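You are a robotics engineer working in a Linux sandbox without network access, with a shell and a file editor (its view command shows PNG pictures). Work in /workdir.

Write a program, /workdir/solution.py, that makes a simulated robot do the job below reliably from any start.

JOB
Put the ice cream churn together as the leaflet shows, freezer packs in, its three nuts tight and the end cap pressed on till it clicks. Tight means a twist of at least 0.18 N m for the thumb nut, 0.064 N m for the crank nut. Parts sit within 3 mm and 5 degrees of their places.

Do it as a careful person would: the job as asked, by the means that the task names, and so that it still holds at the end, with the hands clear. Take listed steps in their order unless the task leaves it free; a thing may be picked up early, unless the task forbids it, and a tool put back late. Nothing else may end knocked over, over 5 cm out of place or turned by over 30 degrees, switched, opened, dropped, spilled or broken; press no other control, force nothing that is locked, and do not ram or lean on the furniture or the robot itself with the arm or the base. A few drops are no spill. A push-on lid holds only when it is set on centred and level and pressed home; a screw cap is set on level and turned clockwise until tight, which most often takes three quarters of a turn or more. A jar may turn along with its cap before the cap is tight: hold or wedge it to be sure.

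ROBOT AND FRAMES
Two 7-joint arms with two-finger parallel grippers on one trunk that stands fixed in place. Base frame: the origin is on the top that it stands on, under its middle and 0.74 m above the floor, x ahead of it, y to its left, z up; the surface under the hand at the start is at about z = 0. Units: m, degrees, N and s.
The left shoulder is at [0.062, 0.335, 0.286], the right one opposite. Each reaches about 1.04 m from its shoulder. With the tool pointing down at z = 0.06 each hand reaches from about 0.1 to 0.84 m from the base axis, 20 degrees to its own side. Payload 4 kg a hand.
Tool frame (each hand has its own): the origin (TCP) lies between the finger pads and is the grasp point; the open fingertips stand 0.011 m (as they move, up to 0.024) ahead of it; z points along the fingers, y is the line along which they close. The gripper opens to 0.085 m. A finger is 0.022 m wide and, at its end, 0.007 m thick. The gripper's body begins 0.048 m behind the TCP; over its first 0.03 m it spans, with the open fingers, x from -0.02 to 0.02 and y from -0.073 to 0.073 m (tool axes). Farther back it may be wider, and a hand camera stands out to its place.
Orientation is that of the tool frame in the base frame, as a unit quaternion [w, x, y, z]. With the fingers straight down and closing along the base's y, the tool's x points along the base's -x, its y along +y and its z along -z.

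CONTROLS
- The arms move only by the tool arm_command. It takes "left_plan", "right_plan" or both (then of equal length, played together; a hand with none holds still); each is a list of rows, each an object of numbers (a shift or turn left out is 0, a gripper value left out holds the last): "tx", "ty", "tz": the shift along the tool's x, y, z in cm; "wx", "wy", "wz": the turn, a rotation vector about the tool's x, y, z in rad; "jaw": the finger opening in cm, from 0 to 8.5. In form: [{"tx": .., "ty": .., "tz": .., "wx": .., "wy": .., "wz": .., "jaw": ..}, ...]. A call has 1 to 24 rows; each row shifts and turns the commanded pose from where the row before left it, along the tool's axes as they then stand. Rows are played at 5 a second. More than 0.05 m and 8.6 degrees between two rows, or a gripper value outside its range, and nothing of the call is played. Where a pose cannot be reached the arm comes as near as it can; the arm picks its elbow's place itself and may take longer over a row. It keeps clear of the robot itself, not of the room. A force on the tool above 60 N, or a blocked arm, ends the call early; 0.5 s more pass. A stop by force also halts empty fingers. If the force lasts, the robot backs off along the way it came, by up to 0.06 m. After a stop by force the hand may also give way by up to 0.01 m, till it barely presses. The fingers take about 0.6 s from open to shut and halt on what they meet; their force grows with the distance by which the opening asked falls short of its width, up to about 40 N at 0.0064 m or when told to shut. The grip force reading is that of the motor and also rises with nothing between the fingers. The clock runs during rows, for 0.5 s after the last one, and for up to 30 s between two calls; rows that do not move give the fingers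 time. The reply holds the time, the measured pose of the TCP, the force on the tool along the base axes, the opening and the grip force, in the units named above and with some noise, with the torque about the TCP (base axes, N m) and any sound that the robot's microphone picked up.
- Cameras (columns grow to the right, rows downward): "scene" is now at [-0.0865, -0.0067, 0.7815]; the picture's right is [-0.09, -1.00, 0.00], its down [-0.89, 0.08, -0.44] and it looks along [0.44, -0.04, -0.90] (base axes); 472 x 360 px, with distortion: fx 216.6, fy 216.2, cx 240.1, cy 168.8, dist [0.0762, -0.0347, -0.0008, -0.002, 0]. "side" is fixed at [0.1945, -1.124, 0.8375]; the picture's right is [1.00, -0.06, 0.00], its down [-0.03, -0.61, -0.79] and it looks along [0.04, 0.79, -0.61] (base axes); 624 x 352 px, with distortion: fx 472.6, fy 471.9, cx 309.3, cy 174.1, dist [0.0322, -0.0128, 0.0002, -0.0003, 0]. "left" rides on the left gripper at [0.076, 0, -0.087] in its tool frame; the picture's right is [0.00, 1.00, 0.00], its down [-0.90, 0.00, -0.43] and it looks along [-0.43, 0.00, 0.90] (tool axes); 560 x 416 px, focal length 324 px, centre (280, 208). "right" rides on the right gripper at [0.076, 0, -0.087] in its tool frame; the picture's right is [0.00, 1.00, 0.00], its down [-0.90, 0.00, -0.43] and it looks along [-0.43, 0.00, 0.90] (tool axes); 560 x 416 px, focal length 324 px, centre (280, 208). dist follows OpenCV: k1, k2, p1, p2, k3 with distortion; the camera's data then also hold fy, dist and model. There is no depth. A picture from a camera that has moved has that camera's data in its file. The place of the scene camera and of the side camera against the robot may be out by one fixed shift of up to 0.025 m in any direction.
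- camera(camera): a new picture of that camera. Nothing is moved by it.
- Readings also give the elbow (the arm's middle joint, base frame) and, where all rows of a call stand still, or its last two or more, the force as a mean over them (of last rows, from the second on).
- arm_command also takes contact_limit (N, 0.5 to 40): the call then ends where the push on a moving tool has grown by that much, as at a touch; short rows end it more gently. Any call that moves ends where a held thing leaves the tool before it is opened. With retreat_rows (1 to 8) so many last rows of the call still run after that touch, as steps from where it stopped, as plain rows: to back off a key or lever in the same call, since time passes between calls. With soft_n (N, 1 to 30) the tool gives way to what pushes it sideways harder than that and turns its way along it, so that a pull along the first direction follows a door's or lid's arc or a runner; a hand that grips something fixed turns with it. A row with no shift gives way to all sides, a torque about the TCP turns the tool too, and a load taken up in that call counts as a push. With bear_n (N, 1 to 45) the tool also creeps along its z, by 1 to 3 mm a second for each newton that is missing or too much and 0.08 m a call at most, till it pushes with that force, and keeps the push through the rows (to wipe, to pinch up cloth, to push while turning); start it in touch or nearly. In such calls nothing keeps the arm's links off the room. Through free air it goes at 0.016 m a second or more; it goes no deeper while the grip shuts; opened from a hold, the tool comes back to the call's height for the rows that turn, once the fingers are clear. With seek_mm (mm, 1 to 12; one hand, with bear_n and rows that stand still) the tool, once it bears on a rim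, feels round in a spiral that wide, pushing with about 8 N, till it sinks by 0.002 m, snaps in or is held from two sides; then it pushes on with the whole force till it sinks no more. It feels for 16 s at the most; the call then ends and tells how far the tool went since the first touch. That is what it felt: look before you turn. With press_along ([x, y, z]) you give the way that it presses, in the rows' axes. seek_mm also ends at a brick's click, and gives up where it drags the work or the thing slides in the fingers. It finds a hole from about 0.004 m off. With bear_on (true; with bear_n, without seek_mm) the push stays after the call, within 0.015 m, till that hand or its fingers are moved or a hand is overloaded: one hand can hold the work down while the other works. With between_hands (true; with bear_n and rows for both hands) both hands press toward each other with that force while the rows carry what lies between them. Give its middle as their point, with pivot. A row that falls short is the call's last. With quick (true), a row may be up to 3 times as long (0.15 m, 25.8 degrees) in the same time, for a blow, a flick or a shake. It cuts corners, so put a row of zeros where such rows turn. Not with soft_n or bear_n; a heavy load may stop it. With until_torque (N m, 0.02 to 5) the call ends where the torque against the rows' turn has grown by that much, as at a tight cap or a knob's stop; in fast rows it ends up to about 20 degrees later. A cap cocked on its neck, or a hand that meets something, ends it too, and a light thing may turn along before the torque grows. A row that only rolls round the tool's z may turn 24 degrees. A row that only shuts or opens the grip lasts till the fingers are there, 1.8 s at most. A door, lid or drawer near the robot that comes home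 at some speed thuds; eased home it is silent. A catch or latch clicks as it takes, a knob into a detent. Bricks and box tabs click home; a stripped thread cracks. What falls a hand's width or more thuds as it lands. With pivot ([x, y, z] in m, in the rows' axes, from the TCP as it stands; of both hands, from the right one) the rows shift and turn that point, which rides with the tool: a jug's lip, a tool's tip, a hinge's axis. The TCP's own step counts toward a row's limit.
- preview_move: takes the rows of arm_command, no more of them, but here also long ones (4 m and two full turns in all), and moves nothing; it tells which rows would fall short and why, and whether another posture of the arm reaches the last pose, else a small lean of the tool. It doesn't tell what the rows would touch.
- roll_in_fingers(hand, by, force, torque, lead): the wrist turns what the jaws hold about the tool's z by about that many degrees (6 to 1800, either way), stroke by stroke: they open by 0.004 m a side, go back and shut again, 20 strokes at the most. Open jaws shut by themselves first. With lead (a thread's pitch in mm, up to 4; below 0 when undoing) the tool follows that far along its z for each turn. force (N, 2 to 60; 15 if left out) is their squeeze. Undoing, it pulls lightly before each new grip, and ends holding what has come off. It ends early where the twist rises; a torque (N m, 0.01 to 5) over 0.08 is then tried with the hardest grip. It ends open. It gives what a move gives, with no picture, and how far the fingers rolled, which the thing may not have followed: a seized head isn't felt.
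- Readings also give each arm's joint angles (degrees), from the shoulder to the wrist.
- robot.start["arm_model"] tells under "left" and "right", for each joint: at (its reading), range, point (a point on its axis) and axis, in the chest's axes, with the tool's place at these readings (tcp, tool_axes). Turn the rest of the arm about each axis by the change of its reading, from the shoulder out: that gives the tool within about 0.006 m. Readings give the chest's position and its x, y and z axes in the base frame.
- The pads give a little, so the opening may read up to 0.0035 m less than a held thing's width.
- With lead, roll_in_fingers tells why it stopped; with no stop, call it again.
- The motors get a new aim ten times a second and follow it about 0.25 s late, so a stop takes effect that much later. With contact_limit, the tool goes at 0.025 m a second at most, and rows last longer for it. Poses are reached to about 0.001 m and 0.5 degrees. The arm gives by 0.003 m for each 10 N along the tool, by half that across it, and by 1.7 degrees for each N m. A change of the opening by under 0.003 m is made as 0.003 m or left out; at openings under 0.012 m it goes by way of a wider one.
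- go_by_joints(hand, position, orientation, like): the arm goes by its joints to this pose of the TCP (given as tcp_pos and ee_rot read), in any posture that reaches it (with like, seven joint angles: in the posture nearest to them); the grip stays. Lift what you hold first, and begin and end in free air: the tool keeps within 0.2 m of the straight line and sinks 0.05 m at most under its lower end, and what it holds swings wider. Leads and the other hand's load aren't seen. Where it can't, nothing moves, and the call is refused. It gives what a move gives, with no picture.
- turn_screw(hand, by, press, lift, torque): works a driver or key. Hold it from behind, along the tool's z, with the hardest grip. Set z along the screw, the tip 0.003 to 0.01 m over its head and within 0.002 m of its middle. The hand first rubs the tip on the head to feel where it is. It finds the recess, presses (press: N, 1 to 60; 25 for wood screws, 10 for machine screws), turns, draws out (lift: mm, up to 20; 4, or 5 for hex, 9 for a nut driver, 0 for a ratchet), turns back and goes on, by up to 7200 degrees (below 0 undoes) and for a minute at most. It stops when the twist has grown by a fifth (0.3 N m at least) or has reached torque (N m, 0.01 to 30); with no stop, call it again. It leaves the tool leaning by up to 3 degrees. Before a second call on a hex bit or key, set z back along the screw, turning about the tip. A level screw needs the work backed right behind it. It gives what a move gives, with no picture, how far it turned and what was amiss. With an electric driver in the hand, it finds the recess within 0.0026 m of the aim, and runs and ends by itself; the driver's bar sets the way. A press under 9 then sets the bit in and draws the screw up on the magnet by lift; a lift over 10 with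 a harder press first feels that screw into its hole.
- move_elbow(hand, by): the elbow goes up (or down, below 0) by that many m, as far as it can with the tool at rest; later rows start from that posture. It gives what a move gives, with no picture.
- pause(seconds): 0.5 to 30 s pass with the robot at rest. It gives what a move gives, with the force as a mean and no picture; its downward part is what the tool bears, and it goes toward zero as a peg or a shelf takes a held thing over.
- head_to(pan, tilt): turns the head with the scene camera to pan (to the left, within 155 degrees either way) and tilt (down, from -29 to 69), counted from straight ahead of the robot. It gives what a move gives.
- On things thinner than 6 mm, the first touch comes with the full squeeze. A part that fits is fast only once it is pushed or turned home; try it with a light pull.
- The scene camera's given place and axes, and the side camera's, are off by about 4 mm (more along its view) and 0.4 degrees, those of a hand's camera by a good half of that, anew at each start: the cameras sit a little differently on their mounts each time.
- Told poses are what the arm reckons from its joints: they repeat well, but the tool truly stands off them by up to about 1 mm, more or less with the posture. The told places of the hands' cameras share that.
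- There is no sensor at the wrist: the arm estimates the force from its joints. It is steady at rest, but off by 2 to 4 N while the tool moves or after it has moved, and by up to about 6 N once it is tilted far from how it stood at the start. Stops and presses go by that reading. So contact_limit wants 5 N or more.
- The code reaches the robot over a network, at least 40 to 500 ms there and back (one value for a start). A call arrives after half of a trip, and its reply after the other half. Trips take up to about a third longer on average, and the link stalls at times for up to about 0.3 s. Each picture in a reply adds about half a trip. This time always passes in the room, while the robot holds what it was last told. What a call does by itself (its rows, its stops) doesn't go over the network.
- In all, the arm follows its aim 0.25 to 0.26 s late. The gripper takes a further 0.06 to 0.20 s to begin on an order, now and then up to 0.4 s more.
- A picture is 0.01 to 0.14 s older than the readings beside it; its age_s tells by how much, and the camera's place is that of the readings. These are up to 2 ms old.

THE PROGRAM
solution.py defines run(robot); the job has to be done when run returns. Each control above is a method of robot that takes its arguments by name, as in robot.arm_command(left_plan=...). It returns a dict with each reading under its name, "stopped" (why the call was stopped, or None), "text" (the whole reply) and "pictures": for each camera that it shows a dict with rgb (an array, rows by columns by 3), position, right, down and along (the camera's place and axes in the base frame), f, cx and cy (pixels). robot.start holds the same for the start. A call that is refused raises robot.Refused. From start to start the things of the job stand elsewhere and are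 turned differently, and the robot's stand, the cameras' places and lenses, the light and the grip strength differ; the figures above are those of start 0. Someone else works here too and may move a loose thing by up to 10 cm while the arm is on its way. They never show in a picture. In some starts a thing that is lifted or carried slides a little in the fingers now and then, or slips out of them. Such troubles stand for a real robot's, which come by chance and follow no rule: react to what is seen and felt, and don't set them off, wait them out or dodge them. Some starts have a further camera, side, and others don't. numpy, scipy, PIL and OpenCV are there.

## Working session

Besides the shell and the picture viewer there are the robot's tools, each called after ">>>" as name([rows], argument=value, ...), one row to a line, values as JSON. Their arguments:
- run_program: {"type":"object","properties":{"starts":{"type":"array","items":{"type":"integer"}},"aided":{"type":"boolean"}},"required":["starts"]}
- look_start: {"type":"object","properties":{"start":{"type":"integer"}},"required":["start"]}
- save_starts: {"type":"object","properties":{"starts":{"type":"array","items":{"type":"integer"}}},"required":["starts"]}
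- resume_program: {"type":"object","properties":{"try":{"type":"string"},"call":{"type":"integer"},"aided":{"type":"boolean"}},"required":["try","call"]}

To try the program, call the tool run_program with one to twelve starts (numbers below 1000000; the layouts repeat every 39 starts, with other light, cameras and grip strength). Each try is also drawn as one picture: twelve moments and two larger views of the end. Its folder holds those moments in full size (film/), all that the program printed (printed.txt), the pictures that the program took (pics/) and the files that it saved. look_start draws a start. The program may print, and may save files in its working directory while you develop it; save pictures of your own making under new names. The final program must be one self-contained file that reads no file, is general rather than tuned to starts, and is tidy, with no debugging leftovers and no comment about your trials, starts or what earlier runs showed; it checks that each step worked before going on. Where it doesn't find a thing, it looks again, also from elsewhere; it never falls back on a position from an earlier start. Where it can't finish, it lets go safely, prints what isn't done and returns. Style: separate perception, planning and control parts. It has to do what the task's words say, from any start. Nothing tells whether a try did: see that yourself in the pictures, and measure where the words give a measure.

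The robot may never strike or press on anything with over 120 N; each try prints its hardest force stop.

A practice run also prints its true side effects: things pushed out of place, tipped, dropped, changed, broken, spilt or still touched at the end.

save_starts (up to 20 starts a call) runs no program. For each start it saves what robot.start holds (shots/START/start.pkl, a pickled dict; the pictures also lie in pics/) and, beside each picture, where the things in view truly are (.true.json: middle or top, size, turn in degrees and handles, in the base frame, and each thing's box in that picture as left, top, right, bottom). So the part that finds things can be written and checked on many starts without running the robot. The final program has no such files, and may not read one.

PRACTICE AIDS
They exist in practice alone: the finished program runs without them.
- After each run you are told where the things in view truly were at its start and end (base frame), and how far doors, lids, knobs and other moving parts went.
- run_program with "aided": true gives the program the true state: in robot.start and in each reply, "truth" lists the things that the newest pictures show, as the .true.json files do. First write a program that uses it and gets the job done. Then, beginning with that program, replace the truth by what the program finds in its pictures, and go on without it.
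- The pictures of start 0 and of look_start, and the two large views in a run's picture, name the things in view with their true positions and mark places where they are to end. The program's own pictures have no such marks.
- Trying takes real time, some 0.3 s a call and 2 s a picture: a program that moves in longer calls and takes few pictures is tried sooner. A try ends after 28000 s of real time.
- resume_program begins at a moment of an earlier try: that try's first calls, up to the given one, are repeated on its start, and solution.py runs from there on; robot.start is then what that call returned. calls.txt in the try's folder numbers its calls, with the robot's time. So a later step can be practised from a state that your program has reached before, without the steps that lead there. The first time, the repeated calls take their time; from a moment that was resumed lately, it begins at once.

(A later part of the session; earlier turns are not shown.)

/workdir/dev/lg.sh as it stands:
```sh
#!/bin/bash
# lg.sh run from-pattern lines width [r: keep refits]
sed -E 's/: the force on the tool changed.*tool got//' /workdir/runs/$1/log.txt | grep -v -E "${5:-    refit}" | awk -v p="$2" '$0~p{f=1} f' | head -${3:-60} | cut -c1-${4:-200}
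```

```bash
cd /workdir; for s in 25 27 35; do echo "=== $s"; dev/lg.sh 017_start$s "== .*end cap" 60 220 zzzz; done; cat dev/trace.py
```

```text
=== 25
== step 18 end cap call 489 t 1497 real 3775 rss 213
  plan right [372.4 -489.7 15.1] pitch 0 hold 0 cost 0.807 final 0.2s
  update v91 end cap True [-0.3 -0.8 -0.0][-0.0 -0.0 -0.0] tilt 5.02e-05 score 0.791
  plan right [372.1 -490.5 15.1] pitch 0 hold 0 cost 0.765 final 0.2s
  close right w 17.6
  grip 498 w 17.6 [0.8 0.1 -0.1][-0.1 0.1 -0.2]
  inhand v92 [0.7 0.0 -1.2][0.0 -0.5 -0.0] sup 0.778 131
    refit v92 tub [0.1 -0.1 -0.0][0.0 -0.0 -0.0] sup 0.694 285
    refit v92 can [-0.2 -0.3 0.0][0.0 0.0 -0.0] sup 0.95 21
    refit v92 shaft [0.0 0.0 0.0][0.0 0.0 0.0] sup 0 0
    refit v92 bridge [0.1 0.0 0.0][0.0 0.0 0.0] sup 0.812 268
    refit v92 crank [-0.1 0.3 -0.7][0.7 -0.9 -0.4] sup 0.68 152
  # 506 arm_ r {'contact_limit': 7} F [-2.5 2.2 5.9]  stopped in row 7 (right hand)
  lower True short 0.522 [1.2 1.0 0.5][0.3 -0.2 -0.0]
  # 510 arm_ r {'contact_limit': 7} F [-1.7 0.6 0.6]  stopped in row 10 (right hand)
  # 511 arm_ r {'bear_n': 20} F [2.9 3.8 19.3]  heard: snap
  press 20 True [3.3 2.1 -6.3][0.7 -0.7 -0.0]
    refit v93 tub [-0.4 0.4 -0.0][0.0 -0.0 0.1] sup 0.683 284
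    refit v93 can [0.2 -0.6 0.0][0.0 0.0 -0.0] sup 0.941 16
    refit v93 shaft [0.0 0.0 0.0][0.0 0.0 0.0] sup 0 0
    refit v93 bridge [0.0 0.0 0.0][-0.0 0.0 -0.1] sup 0.813 259
    refit v93 crank [1.0 -0.2 -0.2][-0.1 -0.3 0.9] sup 0.679 138
  measure v93 end cap [1.4 0.5 1.2][-0.1 0.9 -0.0] sup 0.821 99
== end 515 t 1544 real 3883 rss 214
=== 27
== step 18 end cap call 500 t 1456 real 3741 rss 217
  plan left [390.9 -147.7 15.1] pitch 0 hold 0 cost 1.32 final 0.2s
  update v96 end cap True [-1.1 -2.8 0.0][0.0 -0.0 -0.0] tilt 1.99e-05 score 0.803
  plan left [389.8 -150.5 15.1] pitch 0 hold 0 cost 0.736 final 0.2s
  close left w 17.6
  grip 509 w 17.6 [0.1 0.1 0.5][-0.2 -0.5 0.0]
  inhand v97 [0.1 0.0 -0.8][-0.1 -0.2 -0.0] sup 0.836 127
    refit v97 tub [1.4 -0.3 -0.0][0.0 -0.0 -0.2] sup 0.771 279
    refit v97 can [-0.7 0.3 0.0][0.0 0.0 -0.0] sup 0.915 16
    refit v97 shaft [0.0 0.0 0.0][0.0 0.0 0.0] sup 0 0
    refit v97 bridge [-0.1 -0.4 0.0][0.0 0.0 -0.1] sup 0.872 247
    refit v97 crank [0.1 -0.1 -0.4][0.5 -0.6 0.0] sup 0.748 152
  # 517 arm_ l {'contact_limit': 7} F [0.3 0.3 2.0]  stopped in row 7 (left hand)
  lower True short 0.319 [1.9 0.3 0.3][0.1 -0.2 -0.0]
  # 521 arm_ l {'contact_limit': 7} F [-0.2 0.3 2.6]  stopped in row 10 (left hand)
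  press 20 False [3.8 1.5 -5.8][0.3 -0.9 0.1]
  press 32 False [2.3 0.3 -1.3][-0.0 -0.4 -0.0]
  press 45 False [1.7 0.1 -1.0][-0.0 -0.5 0.1]
  # 525 arm_ l {} F [4.9 5.5 11.0]  heard: snap
  # 527 arm_ l {'contact_limit': 7} F [-1.2 0.2 3.9]  stopped in row 3 (left hand)
  press 20 False [3.7 1.1 -2.9][0.1 -0.9 0.1]
  press 32 False [2.1 1.2 -2.3][0.1 -0.4 0.0]
  press 45 False [2.2 -0.4 -0.8][0.1 -0.6 0.1]
  TROUBLE 530 v97 the end cap does not click
== end 532 t 1521 real 3969 rss 218
=== 35
== step 18 end cap call 451 t 1363 real 3644 rss 211
  plan left [129.2 -185.2 10.1] pitch 0 hold 0 cost 1.41 final 0.2s
  update v87 end cap True [-0.9 -1.6 -3.0][-0.9 -5.1 0.0] tilt 0.000104 score 0.716
  plan left [127.6 -186.7 7.1] pitch 0 hold 0 cost 0.818 final 0.2s
  close left w 18
  grip 461 w 18 [-0.3 -1.0 0.1][0.1 -0.0 -0.1]
  inhand v88 [-0.1 -0.0 0.2][-0.0 0.2 -0.0] sup 0.824 132
    refit v88 tub [0.0 -0.8 -0.0][0.0 -0.0 0.0] sup 0.749 300
    refit v88 can [0.4 2.1 -0.0][-0.0 -0.0 0.0] sup 0.8 34
    refit v88 shaft [0.0 0.0 0.0][0.0 0.0 0.0] sup 0 0
    refit v88 bridge [0.2 -0.3 0.0][0.0 0.0 -0.0] sup 0.835 175
    refit v88 crank [0.5 -0.0 -0.4][0.8 -0.3 0.1] sup 0.689 80
  # 469 arm_ l {'contact_limit': 7} F [0.2 1.3 3.5]  stopped in row 7 (left hand)
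  lower True short -0.959 [1.5 0.4 -1.0][-0.0 -0.1 0.0]
  # 473 arm_ l {'contact_limit': 7} F [1.3 2.3 2.2]  stopped in row 10 (left hand)
  press 20 False [3.8 1.3 -5.1][-0.0 -0.9 0.1]
  press 32 False [2.4 -0.6 -2.3][-0.2 -0.3 0.1]
  press 45 False [1.9 -0.2 -1.2][-0.3 -0.5 -0.0]
  # 477 arm_ l {} F [6.0 5.2 11.0]  heard: snap
  press 20 False [1.8 -0.2 -0.7][0.0 -0.4 0.0]
  press 32 False [2.4 0.6 -2.0][-0.1 -0.4 0.0]
  press 45 False [2.3 -0.5 -0.7][-0.1 -0.5 0.0]
  TROUBLE 482 v88 the end cap does not click
== end 484 t 1428 real 3853 rss 211


# ---- development tracing
import pickle, os, time, traceback, resource, re
np.set_printoptions(precision=2, suppress=True, linewidth=200)
LOG = open('log.txt', 'w'); CALLS = [0]; NV = [0]; T0 = time.time(); SIM = [0]; START = [None]; EVENTS = []
def fmt(a):
    if isinstance(a, (float, np.floating)): return f'{a:.3g}'
    if isinstance(a, np.ndarray): return '[' + ' '.join(f'{x:.1f}' for x in a.ravel()) + ']'
    if isinstance(a, (tuple, list)): return '(' + ' '.join(map(fmt, a)) + ')'
    return str(a)
def note(*a): print(*map(fmt, a), file=LOG, flush=True)
def delta(a, b):
    """b against a: mm in the base frame and degrees"""
    return fmt((b[:3, 3] - a[:3, 3]) / MM) + fmt(np.degrees(Rotation.from_matrix(b[:3, :3] @ a[:3, :3].T).as_rotvec()))
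class Traced:
    def __init__(s, r): s._r = r; s.start = r.start; s.Refused = r.Refused
    def __getattr__(s, n):
        f = getattr(s._r, n)
        def g(**k):
            CALLS[0] += 1
            try: r = f(**k)
            except s.Refused as e: note('  REFUSED', n, e); raise
            SIM[0] = r.get('time', SIM[0])
            extra = [l for l in r.get('text', '').split('\n') if l and not l.startswith(('stops so far', 'hardest press', 'left_', 'right_', 'time', 'chest', 'head', 'left joints', 'right joints'))]
            side = k.get('hand') or ('left' if 'left_plan' in k else 'right')
            if n != 'camera' and (r.get('stopped') or extra) and not (n[0] == 'r' and len(extra) == 2 and k['by'] == 540):
                txt = '|'.join(extra); st = r.get('stopped')
                if st and st in txt: st = ''
                note('  #', CALLS[0], n[:4], side[0], {a: b for a, b in k.items() if 'plan' not in a and a not in ('position', 'orientation', 'like', 'press_along', 'hand')}, 'F', np.array(r[side + '_wrist_force']), st or '', txt[:500])
            return r
        return g
def wrapm(cls, name):
    def deco(f):
        old = getattr(cls, name); setattr(cls, name, lambda self, *a, **k: f(old, self, *a, **k))
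    return deco
@wrapm(Worker, 'look')
def _(old, self, arm):
    v = old(self, arm); NV[0] += 1
    pickle.dump(dict(v.__dict__, side=arm.side, things=[(t.kind.name, t.pose) for t in self.scene.things], call=CALLS[0],
                     load=arm.load and (arm.load.thing.kind.name, arm.load.in_hand, arm.load.hold.point)), open(f'v{NV[0]:03d}.pkl', 'wb'))
    return v
@wrapm(Scene, 'stock')
def _(old, self, views):
    old(self, views); note('stock', *[f'{t.kind.name}:{t.score:.2f}' + (f'/{tilt_of(t.pose):.0f}deg' if tilt_of(t.pose) > 2 else '') for t in self.things])
@wrapm(Scene, 'update')
def _(old, self, thing, views, *a):
    before = thing.pose; r = old(self, thing, views, *a); note('  update', f'v{NV[0]}', thing.kind.name, r, delta(before, thing.pose), 'tilt', tilt_of(thing.pose), 'score', thing.score); return r
@wrapm(Planner, 'transfer')
def _(old, self, things, seat):
    t0 = time.process_time(); t = old(self, things, seat)
    note('  plan', *([t.pick.arm.side, t.thing.middle / MM, 'pitch', t.pick.pitch, 'hold', t.thing.kind.holds.index(t.pick.hold), 'cost', t.cost, 'final' if t.goals.final else f'to {fmt(t.goal[:3, 3] / MM)} tilt {tilt_of(t.goal):.0f}'] if t else ['NONE']), f'{time.process_time() - t0:.1f}s'); return t
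@wrapm(Worker, 'grip')
def _(old, self, thing, pick):
    old(self, thing, pick); note('  grip', CALLS[0], 'w', pick.arm.opening / MM, delta(pick.tool, pick.arm.pose))
@wrapm(Worker, 'check_load')
def _(old, self, arm, view):
    before = arm.load.in_hand; f = old(self, arm, view); m = shift(*np.array(arm.load.hold.point) * MM)
    note('  inhand', f'v{NV[0]}', delta(before @ m, arm.load.in_hand @ m), 'sup', f.support, f.count); return f
@wrapm(Job, 'refit')
def _(old, self, arm, view, thing, spread, pose=None):
    f = old(self, arm, view, thing, spread, pose)
    if pose is None: note('    refit', f'v{NV[0]}', thing.kind.name, delta(thing.pose, f.pose), 'sup', f.support, f.count)
    return f
@wrapm(Job, 'measure')
def _(old, self, arm, seat, thing, lift):
    f = old(self, arm, seat, thing, lift); note('  measure', f'v{NV[0]}', thing.kind.name, delta(seat.place(thing.pose), f.pose), 'sup', f.support, f.count); return f
@wrapm(Job, 'lower')
def _(old, self, arm, seat):
    r = old(self, arm, seat); note('  lower', bool(r), 'short', self.shortfall(arm, seat) / MM, delta(seat.nearest(arm.part), arm.part)); return r
@wrapm(Arm, 'roll')
def _(old, self, *a):
    before = self.pose; r = old(self, *a); note('  roll', r, 'fingers rolled' in self.readings, delta(before, self.pose), 'z', self.pose[2, 3] / MM, 't', SIM[0]); return r
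@wrapm(Arm, 'swing_to')
def _(old, self, joints):
    try: old(self, joints)
    except Trouble: note('  swing', self.side, self.joints, joints); raise
@wrapm(Arm, 'press')
def _(old, self, force, **k):
    before = self.pose; r = old(self, force, **k); note('  press', force, r, delta(before, self.pose)); return r
@wrapm(Worker, 'close_on')
def _(old, self, pick):
    try: old(self, pick)
    finally: note('  close', pick.arm.side, 'w', pick.arm.opening / MM)
@wrapm(Worker, 'search')
def _(old, self, kind, *a, **k):
    old(self, kind, *a, **k); t = self.scene.things[-1]; note('  found', f'v{NV[0]}', t.kind.name, t.middle / MM, 'tilt', tilt_of(t.pose), t.score)
_init = Exception.__init__
def _trouble(self, *a):
    _init(self, *a); note('  TROUBLE', CALLS[0], f'v{NV[0]}', *a); EVENTS.append(str(a[0]))
Trouble.__init__ = Failure.__init__ = _trouble
@wrapm(Job, 'prepared')
def _(old, job, seat):
    note('== step', len(job.churn), seat.kind.name, 'call', CALLS[0], f't {SIM[0]:.0f} real {time.time() - T0:.0f} rss', resource.getrusage(0).ru_maxrss // 1024)
    st = dict(things=[(t.kind.name, t.pose, t.score) for t in job.scene.things], churn=[job.scene.things.index(t) for t in job.churn], clutter=job.scene.clutter, table=job.scene.table,
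              arms=[dict(kin=a.kinematics.__dict__, cam=a.camera.__dict__, readings={k: v for k, v in a.readings.items() if k not in ('pictures',)}) for a in job.arms], call=CALLS[0], start=START[0])
    name = f'state{len(job.churn):02d}'
    while os.path.exists(name + '.pkl'): name += 'r'
    pickle.dump(st, open(name + '.pkl', 'wb'))
    return old(job, seat)
_job_init = Job.__init__
def _make(job, robot):
    if not (robot.start.get('time', 0) > 0 or 'arm_model' not in robot.start):
        START[0] = dict(robot.start, pictures={k: v for k, v in robot.start['pictures'].items() if k in ('left', 'right')}); return _job_init(job, robot)
    st = pickle.load(open(open('/workdir/tmp/resume.txt').read().strip(), 'rb')); K = {k.name: k for k in SEARCH_ORDER}
    robot.start = START[0] = st['start']; _job_init(job, robot)
    job.scene.things += [Thing(K[n], p, s) for n, p, s in st['things']]; job.churn = [job.scene.things[i] for i in st['churn']]
    job.scene.clutter, job.scene.table = st['clutter'], st['table']
    for a, d in zip(job.arms, st['arms']): a.camera.__dict__.update(d['cam']); a.readings = d['readings']
    CALLS[0] = st['call']
Job.__init__ = _make
_run = run
def run(robot):
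    try: _run(Traced(robot))
    except Exception as e:
        note(traceback.format_exc()); print('CRASH', repr(e))
    note('== end', CALLS[0], f't {SIM[0]:.0f} real {time.time() - T0:.0f} rss', resource.getrusage(0).ru_maxrss // 1024); print(len(EVENTS), 'troubles')
@wrapm(Job, 'assemble')
def _(old, self):
    try: old(self)
    except (Trouble, Failure): raise
    except Exception: note(traceback.format_exc()); raise
```

```bash
cd /workdir; ls runs/017_start27 | grep -v -E '^v[0-9]+|^state' ; cat runs/017_start27/printed.txt; tail -15 runs/017_start27/calls.txt; ls runs/017_start27/film; ls runs/017_start27/pics | tail -3; df -h . | tail -1; cat dev/lib.py
```

```text
calls.txt
film
film.png
log.txt
pics
printed.txt
solution.py
Stopped, because the end cap does not click. Not fitted: end cap.
2 troubles
518 1491.6 s arm_command
519 1492.8 s arm_command
520 1493.9 s arm_command
521 1496.7 s arm_command
522 1499.3 s arm_command
523 1501.9 s arm_command
524 1504.5 s arm_command
525 1505.8 s arm_command
526 1506.6 s arm_command
527 1508.0 s arm_command
528 1510.6 s arm_command
529 1513.2 s arm_command
530 1515.8 s arm_command
531 1517.1 s arm_command
532 1520.7 s go_by_joints
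00_0s.png
01_40s.png
02_105s.png
03_150s.png
04_215s.png
05_301s.png
06_375s.png
07_518s.png
08_822s.png
09_1060s.png
10_1286s.png
11_1521s.png
560_left.png
567_left.json
567_left.png
/dev/vda        252G  6.5G   75G   8% /
import glob,pickle,sys,time,json
import numpy as np, cv2
def loadsrc(g,upto='99'):
    for f in sorted(glob.glob('/workdir/src/*.py')):
        if f.split('/')[-1][:2]<=upto: exec(compile(open(f).read(),f,'exec'),g)
loadsrc(globals())
from PIL import Image
np.set_printoptions(precision=4,suppress=True,linewidth=170)
TOLD={'left':make_pose((turn('z',90)@turn('x',-25.46))[:3,:3],[0.0748,0.0012,-0.0870]),'right':make_pose((turn('z',90)@turn('x',-25.48))[:3,:3],[0.0767,0.00095,-0.0861])}
def rawview(d,h,width=0.0853,mount=None):
    R=np.array([d['right'],d['down'],d['along']]).T; u,s,vt=np.linalg.svd(R)
    cam=make_pose(u@vt,d['position']); tool=cam@inverse(TOLD[h])
    v=View(np.ascontiguousarray(d['rgb']),cam if mount is None else tool@mount,d['f'],(d['cx']-0.5,d['cy']-0.5),tool,width); v.hand=h
    return v
def loadview(f,h=None,width=None,mounts=None):
    d=pickle.load(open(f,'rb')); h=h or d['hand']
    if width is None: width=d['width'] if 'width' in d else d['state'].get(h+'_width',0.0853)
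    return rawview(d,h,width,mounts and mounts[h])
def overlay(view,items,scale=4,pad=12,box=None,grip=True,size=None):
    pts=[]
    for it in items:
        sh,pose=it[:2]
        c=Contours(sh,pose,view,(gripper_bodies(view) if grip else [])+[i[:2] for i in items if i is not it],2,3000); pts.append(c.pixels)
    allp=np.concatenate(pts)
    if box is None:
        if len(allp)==0: allp=np.array([[0,0],[559,415.]])
        box=np.r_[np.maximum(allp.min(0)-pad,0),np.minimum(allp.max(0)+pad,[560,416])].astype(int)
    im=view.rgb[box[1]:box[3],box[0]:box[2]]
    if size: scale=size/max(im.shape[:2])
    im=cv2.resize(im,None,fx=scale,fy=scale,interpolation=cv2.INTER_CUBIC)
    cols=[(0,255,0),(255,0,255),(0,255,255),(255,255,0)]
    for k,p in enumerate(pts):
        for u in p:
            q=((u-box[:2]+0.5)*scale-0.5).round().astype(int); cv2.rectangle(im,tuple(q),tuple(q+(scale>2)),cols[k%4],-1)
    return im
def sheet(ims,out='/workdir/tmp/m.png',W=1800,labels=None):
    x=y=h=0; pos=[]
    for im in ims:
        if x+im.shape[1]>W and x: x=0;y+=h;h=0
        pos.append((x,y)); x+=im.shape[1]+2; h=max(h,im.shape[0]+2)
    S=np.zeros((y+h,max(p[0]+i.shape[1] for p,i in zip(pos,ims)),3),np.uint8)
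    for k,((x,y),im) in enumerate(zip(pos,ims)):
        S[y:y+im.shape[0],x:x+im.shape[1]]=im
        if labels: cv2.putText(S,str(labels[k]),(x+2,y+12),0,0.42,(255,255,0),1,cv2.LINE_AA)
    Image.fromarray(S).save(out)
def pview(f):
    d=pickle.load(open(f,'rb')); v=View(d['rgb'],d['camera'],d['focal'],d['centre'],d['tool'],d['opening']); v.side=d.get('side'); return v
SURV={int(p.split('start')[1]):p for p in glob.glob('/workdir/runs/009_start*')+glob.glob('/workdir/runs/010_start*')}
def survey(s): return [pview(f) for f in sorted(glob.glob(SURV[s]+'/v??.pkl'))]
ALLT=pickle.load(open('/workdir/tmp/allt.pkl','rb'))
def tview(run,n):
    d=pickle.load(open(f'/workdir/runs/{run}/v{n:03d}.pkl','rb')); v=View(d['rgb'],d['camera'],d['focal'],d['centre'],d['tool'],d['opening'])
    K={k.name:k for k in SEARCH_ORDER}
    v.side,v.tint,v.robot=d['side'],d['tint'],d['robot']; v.things=[Thing(K[n],p) for n,p in d['things']]
    v.load=d['load'] and Thing(K[d['load'][0]],v.tool@d['load'][1]); return v
def show(run,ns,ov=True,scale=1.0,W=1700):
    ims=[]
    for n in ns:
        v=tview(run,n); items=[t.body for t in v.things if t.kind.loose and v.frames(v.project(t.middle[None]),-150)[0]]+([v.load.body] if v.load else [])
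        ims.append(overlay(v,items,scale=scale,box=np.array([0,0,560,416])) if ov and items else cv2.resize(v.rgb,None,fx=scale,fy=scale,interpolation=cv2.INTER_AREA if scale<1 else cv2.INTER_CUBIC))
    sheet(ims,W=W,labels=ns)
def zoom(run,n,name=None,size=400,pad=25,ov=True,pose=None):
    v=tview(run,n); c=[t for t in v.things if t.kind.name==name]
    t=min(c,key=lambda t:gap(t.pose,v.tool)) if c else v.load
    if pose is not None: t=Thing(t.kind,pose)
    p=v.project(apply(t.pose,t.kind.shape.corners)); box=np.r_[np.maximum(p.min(0)-pad,0),np.minimum(p.max(0)+pad,[560,416])].astype(int)
    if ov: return overlay(v,[t.body],box=box,size=size)
    im=v.rgb[box[1]:box[3],box[0]:box[2]]; s=size/max(im.shape[:2]); return cv2.resize(im,None,fx=s,fy=s,interpolation=cv2.INTER_CUBIC)
def sub(f,a,b,n=1):
    f='/workdir/src/'+f; s=open(f).read(); assert s.count(a)>=1,(f,a); assert n==0 or s.count(a)==n,(f,a,s.count(a)); open(f,'w').write(s.replace(a,b))
```

View /workdir/runs/017_start27/film.png

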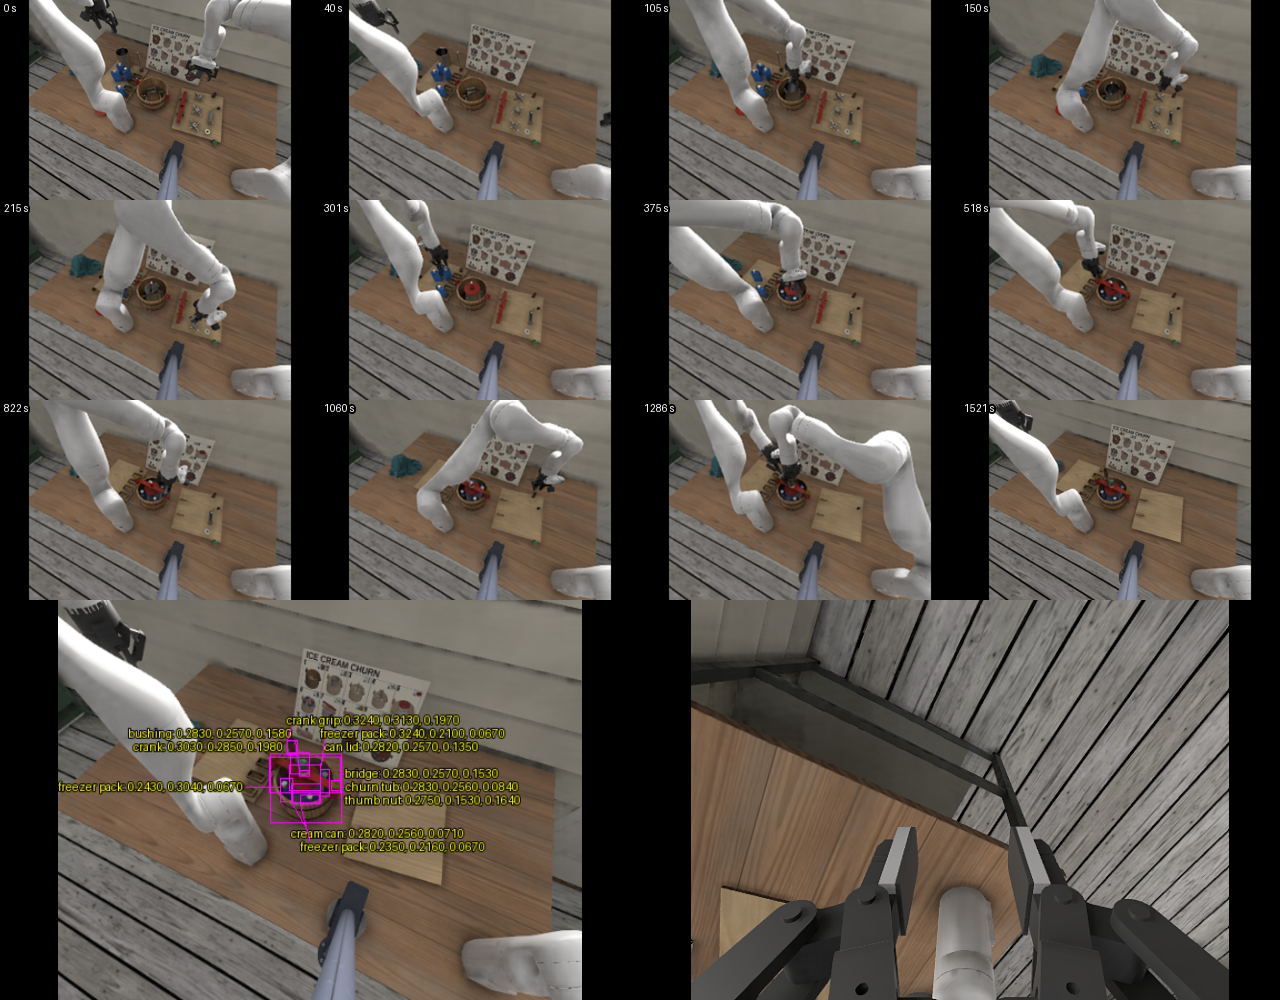

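```bash
cd /workdir; for s in 22 26 28; do echo "=== $s"; grep stock runs/017_start$s/log.txt | cut -c1-600; dev/lg.sh 017_start$s "== .*freezer pack" 70 170 "refit|measure|lower True|close " | tail -42; done
```

```text
=== 22
stock tub:0.82 leaflet:0.87 pack board:0.59 bridge board:0.81 can:0.80 freezer pack:0.76/89deg freezer pack:0.71/11deg freezer pack:0.62 freezer pack:0.55 lid:0.84 bridge:0.79 shaft:0.66 thumb nut:0.77 thumb nut:0.83 crank nut:0.86 paddle:0.83/9deg paddle:0.82 paddle:0.79 crank:0.83 bushing:0.89 crank grip:0.77 end cap:0.77
  plan left [530.0 420.0 10.4] pitch 60 hold 3 cost 10.5 to [530.0 420.0 -0.5] tilt 0 1.3s
  update v43 freezer pack False [0.0 0.0 0.0][0.0 0.0 0.0] tilt 90.4 score 0.777
  update v44 freezer pack True [-0.9 2.4 -0.4][-0.4 0.6 0.6] tilt 90.4 score 0.743
  plan left [529.7 422.7 10.1] pitch 60 hold 3 cost 10.5 to [530.0 420.0 -0.5] tilt 0 1.4s
  grip 240 w 54.1 [-0.8 -0.2 -0.6][0.2 0.1 -0.1]
  inhand v45 [-0.3 -0.0 -0.0][-0.1 0.2 -0.0] sup 0.615 375
  plan left [530.0 420.0 54.8] pitch 0 hold 0 cost 2.38 final 1.1s
  REFUSED go_by_joints it found no way there; nothing moved
  TROUBLE 251 v45 the left arm refused a move: it found no way there; nothing moved
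  swing left [-21.0 47.5 -55.5 119.8 57.5 66.2 -112.9] [6.5 30.0 0.0 110.0 -43.0 2.4 -8.3]
== step 10 freezer pack call 252 t 536 real 869 rss 210
  plan left [530.0 420.0 54.8] pitch 0 hold 0 cost 2.71 final 2.0s
  update v46 freezer pack False [0.0 0.0 0.0][0.0 0.0 0.0] tilt 0 score 0.743
  update v47 freezer pack True [-168.1 -70.8 17.8][-23.5 90.9 -53.1] tilt 89.5 score 0.735
  plan left [414.0 330.7 17.8] pitch 60 hold 3 cost 10.9 to [530.0 420.0 -0.5] tilt 0 1.3s
  update v48 freezer pack True [-2.2 0.2 1.0][-0.5 1.0 -0.5] tilt 90.3 score 0.748
  update v49 freezer pack True [0.5 0.0 0.2][-0.3 -0.0 0.0] tilt 90.1 score 0.72
  plan left [412.2 330.5 18.5] pitch 52 hold 3 cost 10.6 to [530.0 420.0 -0.5] tilt 0 2.4s
  grip 268 w 54.1 [0.3 0.1 -0.0][-0.0 -0.3 0.2]
  inhand v50 [0.1 -0.0 0.0][-0.2 -0.0 0.0] sup 0.592 345
  plan left [530.0 420.0 54.8] pitch 0 hold 0 cost 2.89 final 1.8s
  REFUSED go_by_joints it found no way there; nothing moved
  TROUBLE 279 v50 the left arm refused a move: it found no way there; nothing moved
  update v51 freezer pack False [0.0 0.0 0.0][0.0 0.0 0.0] tilt 0 score 0.72
  update v52 freezer pack False [0.0 0.0 0.0][0.0 0.0 0.0] tilt 0 score 0.72
  TROUBLE 286 v52 the freezer pack is not where it was
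  # 288 arm_ l {} F [0.0 -0.3 -0.1]  heard: thud, thud
  found v56 freezer pack [371.3 451.1 14.7] tilt 89.1 0.667
== step 10 freezer pack call 296 t 645 real 1035 rss 210
  plan left [371.3 451.1 14.7] pitch -90 hold 2 cost 16.7 to [583.8 432.5 10.7] tilt 89 1.4s
  update v57 freezer pack True [1.3 1.0 -2.9][-0.8 -1.2 0.3] tilt 90 score 0.708
  update v58 freezer pack True [-0.5 -0.1 0.7][-0.0 2.8 -0.1] tilt 87.3 score 0.755
  plan NONE 0.3s
  TROUBLE 301 v58 the freezer pack cannot be gripped where it lies
== step 10 freezer pack call 301 t 655 real 1045 rss 210
  plan NONE 0.3s
  TROUBLE 301 v58 the freezer pack cannot be gripped where it lies
== step 10 freezer pack call 301 t 655 real 1045 rss 210
  plan NONE 0.3s
  TROUBLE 301 v58 the freezer pack cannot be gripped where it lies
== step 10 freezer pack call 301 t 655 real 1045 rss 210
  plan NONE 0.3s
=== 26
stock tub:0.79 leaflet:0.85 pack board:0.63 bridge board:0.77 can:0.89 freezer pack:0.75/90deg freezer pack:0.68 freezer pack:0.60 freezer pack:0.48 lid:0.91 bridge:0.79 shaft:0.72 thumb nut:0.89 thumb nut:0.85 crank nut:0.80 paddle:0.82 paddle:0.80/13deg paddle:0.78 crank:0.78 bushing:0.88 crank grip:0.66 end cap:0.72
  grip 227 w 16.7 [-0.2 0.2 0.3][0.2 0.2 0.0]
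  inhand v46 [0.1 0.0 -1.0][-0.2 0.0 -0.3] sup 0.754 259
  # 236 arm_ r {'contact_limit': 7} F [1.3 -0.4 1.8]  stopped in row 6 (right hand)
== step 8 freezer pack call 239 t 472 real 832 rss 208
  plan right [206.7 39.1 62.8] pitch 0 hold 0 cost 1.83 final 3.2s
  update v48 freezer pack True [-0.9 0.7 0.0][0.0 0.0 -0.1] tilt 0.000678 score 0.679
  plan right [205.8 39.8 62.8] pitch 0 hold 0 cost 1.62 final 1.1s
  grip 245 w 16.7 [-0.0 -0.3 0.3][-0.2 0.0 -0.0]
  inhand v49 [-0.0 -0.0 -0.1][-0.0 0.2 -1.1] sup 0.718 257
  # 254 arm_ r {'contact_limit': 7} F [1.6 0.0 0.1]  stopped in row 7 (right hand)
== step 9 freezer pack call 257 t 510 real 890 rss 208
  plan left [387.7 115.9 62.8] pitch 0 hold 0 cost 2.63 final 3.7s
  update v51 freezer pack True [0.4 0.5 0.0][0.0 0.0 0.1] tilt 0.000738 score 0.732
  plan left [388.1 116.3 62.8] pitch 0 hold 0 cost 1.65 final 1.3s
  grip 268 w 16.7 [0.3 -0.4 -0.0][-0.0 -0.4 0.1]
  inhand v52 [0.2 -0.0 -0.7][0.0 0.1 -0.1] sup 0.698 266
  # 278 arm_ l {'contact_limit': 7} F [-0.9 0.6 0.9]  stopped in row 7 (left hand)
== step 10 freezer pack call 281 t 561 real 962 rss 208
  plan NONE 0.4s
  TROUBLE 281 v53 the freezer pack cannot be gripped where it lies
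== step 10 freezer pack call 281 t 561 real 962 rss 208
  plan NONE 0.4s
  TROUBLE 281 v53 the freezer pack cannot be gripped where it lies
== step 10 freezer pack call 281 t 561 real 963 rss 208
  plan NONE 0.4s
  TROUBLE 281 v53 the freezer pack cannot be gripped where it lies
== step 10 freezer pack call 281 t 561 real 963 rss 208
  plan NONE 0.4s
  TROUBLE 281 v53 the freezer pack cannot be gripped where it lies
== step 10 freezer pack call 281 t 561 real 964 rss 208
  plan NONE 0.4s
  TROUBLE 281 v53 the freezer pack cannot be gripped where it lies
== step 10 freezer pack call 281 t 561 real 964 rss 208
  plan NONE 0.4s
  TROUBLE 281 v53 the freezer pack cannot be gripped where it lies
== step 10 freezer pack call 281 t 561 real 965 rss 208
  plan NONE 0.4s
  TROUBLE 281 v53 the freezer pack cannot be gripped where it lies
== step 10 freezer pack call 281 t 561 real 965 rss 208
  plan NONE 0.4s
  TROUBLE 281 v53 the freezer pack cannot be gripped where it lies
== end 284 t 575 real 979 rss 208
=== 28
stock tub:0.74 leaflet:0.83 pack board:0.63 bridge board:0.76 can:0.87 freezer pack:0.75/90deg freezer pack:0.67 freezer pack:0.62 freezer pack:0.52 lid:0.90 bridge:0.76 shaft:0.70 thumb nut:0.86 thumb nut:0.80 crank nut:0.78 paddle:0.81 paddle:0.77 paddle:0.76 crank:0.81 bushing:0.84 end cap:0.77 crank grip:0.54
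  update v45 freezer pack True [0.7 3.1 -0.8][-0.8 -0.2 0.4] tilt 89.9 score 0.784
  update v46 freezer pack True [0.1 -0.3 -0.1][0.0 0.6 -0.1] tilt 89.9 score 0.757
  plan left [531.0 422.8 10.3] pitch 60 hold 3 cost 10.3 to [530.0 420.0 -0.5] tilt 0 1.4s
  grip 246 w 54.1 [0.2 0.2 0.0][0.1 -0.2 0.1]
  REFUSED go_by_joints it found no way there; nothing moved
  TROUBLE 248 v46 the left arm refused a move: it found no way there; nothing moved
  inhand v47 [-0.6 0.0 0.2][0.1 -0.2 -0.0] sup 0.621 378
  # 254 arm_ l {'contact_limit': 7} F [-0.6 -0.7 -1.4]  stopped in row 7 (left hand)
  plan left [530.0 420.0 54.8] pitch 0 hold 0 cost 2.54 final 1.7s
  REFUSED go_by_joints it found no way there; nothing moved
  TROUBLE 259 v47 the left arm refused a move: it found no way there; nothing moved
  swing left [-23.0 51.6 -61.3 118.0 55.3 79.2 -112.8] [6.7 30.1 0.0 110.3 -42.5 2.0 -9.1]
== step 10 freezer pack call 261 t 554 real 893 rss 210
  plan left [530.0 420.0 54.8] pitch 0 hold 0 cost 2.91 final 2.2s
  update v48 freezer pack False [0.0 0.0 0.0][0.0 0.0 0.0] tilt 0 score 0.757
  update v49 freezer pack False [0.0 0.0 0.0][0.0 0.0 0.0] tilt 0 score 0.757
  TROUBLE 268 v49 the freezer pack is not where it was
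  # 270 arm_ l {} F [-0.6 0.2 -1.0]  heard: thud
  found v53 freezer pack [646.2 418.1 10.2] tilt 89.6 0.751
== step 10 freezer pack call 278 t 598 real 959 rss 210
  plan left [646.2 418.1 10.2] pitch -90 hold 3 cost 10.6 to [584.0 431.8 10.0] tilt 90 1.6s
  update v54 freezer pack True [-0.0 0.1 0.6][0.5 0.5 0.1] tilt 90.2 score 0.866
  plan left [646.2 418.2 10.3] pitch -90 hold 3 cost 10.3 to [508.9 471.1 10.3] tilt 90 2.5s
  grip 284 w 54.1 [0.2 -0.5 0.9][-0.3 0.1 0.1]
  inhand v55 [-0.6 0.1 0.4][-0.0 -0.6 -0.0] sup 0.687 313
  # 289 arm_ l {'contact_limit': 7} F [-0.1 0.5 1.1]  stopped in row 6 (left hand)
  plan left [530.0 420.0 10.1] pitch 60 hold 3 cost 10.6 to [530.0 420.0 -0.5] tilt 0 1.1s
  update v56 freezer pack True [0.2 1.6 -0.1][-0.3 0.1 0.0] tilt 89.9 score 0.806
  update v57 freezer pack True [0.3 -0.4 -0.0][-0.2 -0.1 -0.1] tilt 89.7 score 0.753
  plan left [530.5 421.2 10.3] pitch 60 hold 3 cost 10.9 to [530.0 420.0 -0.5] tilt 0 1.9s
  grip 300 w 54.1 [0.2 -0.1 0.1][-0.1 0.1 -0.1]
  inhand v58 [-0.9 0.1 0.5][0.2 -0.3 -0.0] sup 0.607 377
  plan left [530.0 420.0 54.8] pitch 0 hold 0 cost 3.24 final 1.7s
  REFUSED go_by_joints it found no way there; nothing moved
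  TROUBLE 311 v58 the left arm refused a move: it found no way there; nothing moved
  update v59 freezer pack False [0.0 0.0 0.0][0.0 0.0 0.0] tilt 0 score 0.753
  update v60 freezer pack False [0.0 0.0 0.0][0.0 0.0 0.0] tilt 0 score 0.753
  TROUBLE 319 v60 the freezer pack is not where it was
  # 321 arm_ l {} F [0.2 -0.3 0.6]  heard: thud
  found v64 freezer pack [550.3 441.5 10.0] tilt 90 0.772
== step 10 freezer pack call 329 t 738 real 1160 rss 210
  plan left [550.3 441.5 10.0] pitch 60 hold 3 cost 11.3 to [530.0 420.0 -0.5] tilt 0 2.3s
```

```bash
cd /workdir; cat src/50_kinematics.py src/55_space.py
```

```text
# ======================================================================================
# Planning: postures of the arms
# ======================================================================================

def pointing(heading, pitch=0.0):
    """Tool axes with the camera side toward heading; pitch swings the fingers to that side."""
    return turn("z", heading) @ turn("y", -pitch) @ turn("x", 180)


class Kinematics:
    """An arm whose seven joints turn about z, y, z, y, z, y and z of the link before them."""

    AXES = "zyzyzyz"
    MARGIN = np.array([6, 6, 6, 4, 6, 4, 10])

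    def __init__(self, model, chest):
        points = np.r_[np.array(model["point"])[1::2], [model["tcp"]]] + chest
        self.shoulder = points[0]
        self.lengths = np.linalg.norm(np.diff(points, axis=0), axis=1)
        self.low, self.high = np.array(model["range"]).T + [self.MARGIN, -self.MARGIN]
        frame, self.signs = np.eye(4), []
        for name, axis, angle in zip(self.AXES, model["axis"], model["at"]):
            self.signs.append(np.sign(frame[:3, "xyz".index(name)] @ axis))
            frame = frame @ turn(name, self.signs[-1] * angle)
        self.flange = inverse(frame) @ make_pose(np.array(model["tool_axes"]).T, 0)

    def forward(self, joints):
        """The elbow, the wrist and the tool's pose."""
        frame, points = shift(*self.shoulder), []
        for index, (name, angle) in enumerate(zip(self.AXES, joints * np.array(self.signs))):
            frame = frame @ turn(name, angle)
            if name == "y":
                frame = frame @ shift(z=self.lengths[index // 2])
                points.append(frame[:3, 3])
        return points[0], points[1], frame @ self.flange

    def solve(self, tool):
        """Joint angles for a pose of the tool with the elbow up, or None if it is out of reach."""
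        upper, fore, hand = self.lengths
        reach = tool[:3, 3] - hand * tool[:3, 2] - self.shoulder
        distance = np.linalg.norm(reach)
        if not 0.25 < distance < upper + fore - 0.02 or np.hypot(*reach[:2]) < 0.07:
            return None
        bend = np.arccos((distance ** 2 - upper ** 2 - fore ** 2) / (2 * upper * fore))
        lean = np.arccos(reach[2] / distance) - np.arctan2(fore * np.sin(bend),
                                                           upper + fore * np.cos(bend))
        swivel, lean, bend = bearing(reach), np.degrees(lean), np.degrees(bend)
        wrist = inverse(turn("z", swivel) @ turn("y", lean + bend)) @ tool @ self.flange.T
        twist = wrap(bearing(wrist[:2, 2]), 180)
        wrist = turn("z", -twist) @ wrist
        nod = bearing(wrist[[2, 0], 2])
        roll = bearing((turn("y", -nod) @ wrist)[:2, 0])
        joints = np.array([swivel, lean, 0, bend, twist, nod, roll]) * self.signs
        fits = (joints > self.low).all() and (joints < self.high).all()
        return joints if fits and abs(swivel) < 130 else None

    def strain(self, joints):
        """A cost that grows near the limits of the joints."""
        margin = np.minimum(joints - self.low, self.high - joints)
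        return (np.maximum(1 - margin / [20, 20, 20, 12, 20, 20, 50], 0) ** 2).sum()

    def hulls(self, joints, opening):
        """Convex pieces of the whole arm: base, upper arm, forearm and those of the hand."""
        elbow, wrist, tool = self.forward(joints)
        chain = [self.shoulder * [1, 1, 0], self.shoulder, elbow, wrist]
        links = [rod(a, b + 0.04 * unit(b - a), LINK_RADIUS, 22) for a, b in zip(chain, chain[1:])]
        return links + [apply(tool, hull) for hull in hand_hulls(opening)]


# ======================================================================================
# Planning: room for a hand, its load and its arm
# ======================================================================================

class Solid:
    """A union of convex bodies whose distance from points can be told."""

    FAR = 0.03

    def __init__(self, hulls):
        planes = [np.unique(ConvexHull(hull).equations.round(5), axis=0) for hull in hulls]
        self.starts = np.cumsum([0] + [len(group) for group in planes[:-1]])
        self.planes = np.concatenate(planes).astype(np.float32)
        self.corners = np.concatenate(hulls)
        self.low, self.high = self.corners.min(0) - self.FAR, self.corners.max(0) + self.FAR

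    def distance(self, pose, points):
        local = apply(inverse(pose), points).astype(np.float32)
        local = local[((local > self.low) & (local < self.high)).all(1)]
        heights = self.planes[:, :3] @ local.T + self.planes[:, 3:]
        return float(np.maximum.reduceat(heights, self.starts).min(initial=self.FAR))


@lru_cache(maxsize=None)
def hand_solid(millimetres):
    return Solid(hand_hulls(millimetres * MM))


@lru_cache(maxsize=None)
def part_solid(kind):
    return Solid([kind.shape.corners])


def scattered(hull, count=400):
    """Points on the surface of a convex body."""
    faces = hull[ConvexHull(hull).simplices]
    weights = np.random.default_rng(0).dirichlet((1, 1, 1), count)
    return np.r_[hull, np.einsum("nk,nkj->nj", weights, faces[np.arange(count) % len(faces)])]


class Space:
    """The things round an arm as points, dense near a focus, and the floor under them."""

    def __init__(self, scene, things, fixtures, focus=None):
        self.scene, self.wall = scene, scene.wall
        groups = [*fixtures, *map(scattered, scene.clutter)]
        for thing in things:
            groups.append(apply(thing.pose, thing.kind.shape.coarse))
            if focus is not None:
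                fine = apply(thing.pose, thing.kind.shape.fine)
                groups.append(fine[np.linalg.norm(fine - focus, axis=1) < 0.09])
        points = np.concatenate(groups)
        self.points = points[points[:, 2] > (BOARD + 1) * MM]
        self.tall = self.points[self.points[:, 2] > 0.2]
        if focus is not None:
            self.points = self.points[np.linalg.norm(self.points - focus, axis=1) < 0.42]

    def floor_room(self, solid, pose):
        corners = apply(pose, solid.corners)
        corners = corners[corners[:, 2] < corners[:, 2].min() + BOARD * MM]
        around = 3 * MM * np.array([(1, 0, 0), (-1, 0, 0), (0, 1, 0), (0, -1, 0)])
        return (corners[:, 2] - self.scene.floor(corners + around[:, None])).min()

    def wall_room(self, solid, pose):
        return self.wall - (solid.corners @ pose[0, :3]).max() - pose[0, 3]

    def hand_room(self, tool, opening):
        hand = hand_solid(round(opening / MM))
        return min(hand.distance(tool, self.points), self.wall_room(hand, tool))

    def arm_room(self, kinematics, joints):
        """Distance of the upper arm's outer part and of the forearm from the tall things."""
        elbow, wrist, _ = kinematics.forward(joints)
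        rooms = []
        for a, b in ((0.6 * kinematics.shoulder + 0.4 * elbow, elbow), (elbow, wrist)):
            along = np.clip((self.tall - a) @ (b - a) / ((b - a) @ (b - a)), 0, 1)
            rooms.append(np.linalg.norm(self.tall - a - along[:, None] * (b - a), axis=1).min())
        return min(*rooms, self.wall - max(wrist[0], elbow[0])) - LINK_RADIUS

    def passable(self, kinematics, path, opening, load, room):
        """Whether the hand, the arm and a load (kind, pose in the tool frame) keep room on a path."""
        for joints in path:
            tool = kinematics.forward(joints)[2]
            bodies = [(hand_solid(round(opening / MM)), tool)]
            if load:
                bodies.append((part_solid(load[0]), tool @ load[1]))
            if self.arm_room(kinematics, joints) < 0.005 or any(
                    min(solid.distance(pose, self.points), self.floor_room(solid, pose),
                        self.wall_room(solid, pose)) < room for solid, pose in bodies):
                return False
        return True


def joint_path(start, end):
    return np.linspace(start, end, int(abs(end - start)[:6].max() / 3 + abs(end - start)[6] / 12) + 2)


def hops(kinematics, start, end):
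    """A move of the joints, cut up so that the tool keeps near a straight line in each piece."""
    path = np.array([kinematics.forward(joints)[2][:3, 3] for joints in np.linspace(start, end, 9)])
    line = np.linspace(path[0], path[-1], 9)
    if np.linalg.norm(path - line, axis=1).max() < 0.13 and \
            path[:, 2].min() > line[:, 2].min() - 0.035:
        return [end]
    middle = (start + end) / 2
    return hops(kinematics, start, middle) + hops(kinematics, middle, end)


class Router:
    """Finds ways for an arm: straight up, across by the joints and straight down again."""

    TOP = 0.5

    def __init__(self, space, kinematics, opening, load):
        self.space, self.kinematics, self.opening, self.load = space, kinematics, opening, load

    def is_free(self, a, b, room):
        return self.space.passable(self.kinematics, joint_path(a, b), self.opening, self.load, room)

    def rises(self, joints):
        """Postures that the hand passes on its way straight up, as (height, joints)."""
        tool = self.kinematics.forward(joints)[2]
        least = min(self.space.hand_room(tool, self.opening), 0.003) - 0.002
        found = [(tool[2, 3], joints)]
        for rise in np.arange(0.03, self.TOP - tool[2, 3], 0.03):
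            above = self.kinematics.solve(raised(tool, rise))
            if above is None or self.space.hand_room(raised(tool, rise), self.opening) < least:
                break
            found.append((tool[2, 3] + rise, above))
        return found

    def across(self, starts, ends, room):
        """The lowest free move between two columns of postures, or None."""
        tried = set()
        for height in sorted(height for height, _ in starts + ends):
            pair = tuple(max(sum(z <= height for z, _ in column) - 1, 0) for column in (starts, ends))
            stops = [starts[pair[0]][1], ends[pair[1]][1]]
            if pair not in tried and self.is_free(*stops, room):
                return stops
            tried.add(pair)
        return None

    def climb(self, column, room):
        """A free move from a column of postures to one high above the table, or None."""
        foot = self.kinematics.shoulder * [1, 1, 0]
        angle = bearing(self.kinematics.forward(column[0][1])[2][:3, 3] - foot)
        for (_, low), aside, reach in itertools.product(column, (0, 30, -30), (0.33, 0.45)):
            place = foot + reach * heading_vector(angle + aside) + 0.42 * UP
            high = self.kinematics.solve(shift(*place) @ pointing(angle + aside))
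            if high is not None and self.is_free(low, high := np.r_[high[:6], low[6]], room):
                return [low, high]
        return None

    def route(self, joints, target):
        """The pose to rise to and the postures to swing through toward a target, or None."""
        end = self.kinematics.solve(target)
        if end is None:
            return None
        starts, ends = self.rises(joints), self.rises(end)
        for room in (0.02, 0.008, 0.002):
            stops = self.across(starts, ends, room)
            if not stops and (out := self.climb(starts, room)) and (back := self.climb(ends, room)):
                stops = out + back[::-1] if self.is_free(out[1], back[1], room) else None
            if stops:
                return self.kinematics.forward(stops[0])[2], [
                    hop for a, b in zip(stops, stops[1:]) for hop in hops(self.kinematics, a, b)]
        return None
```

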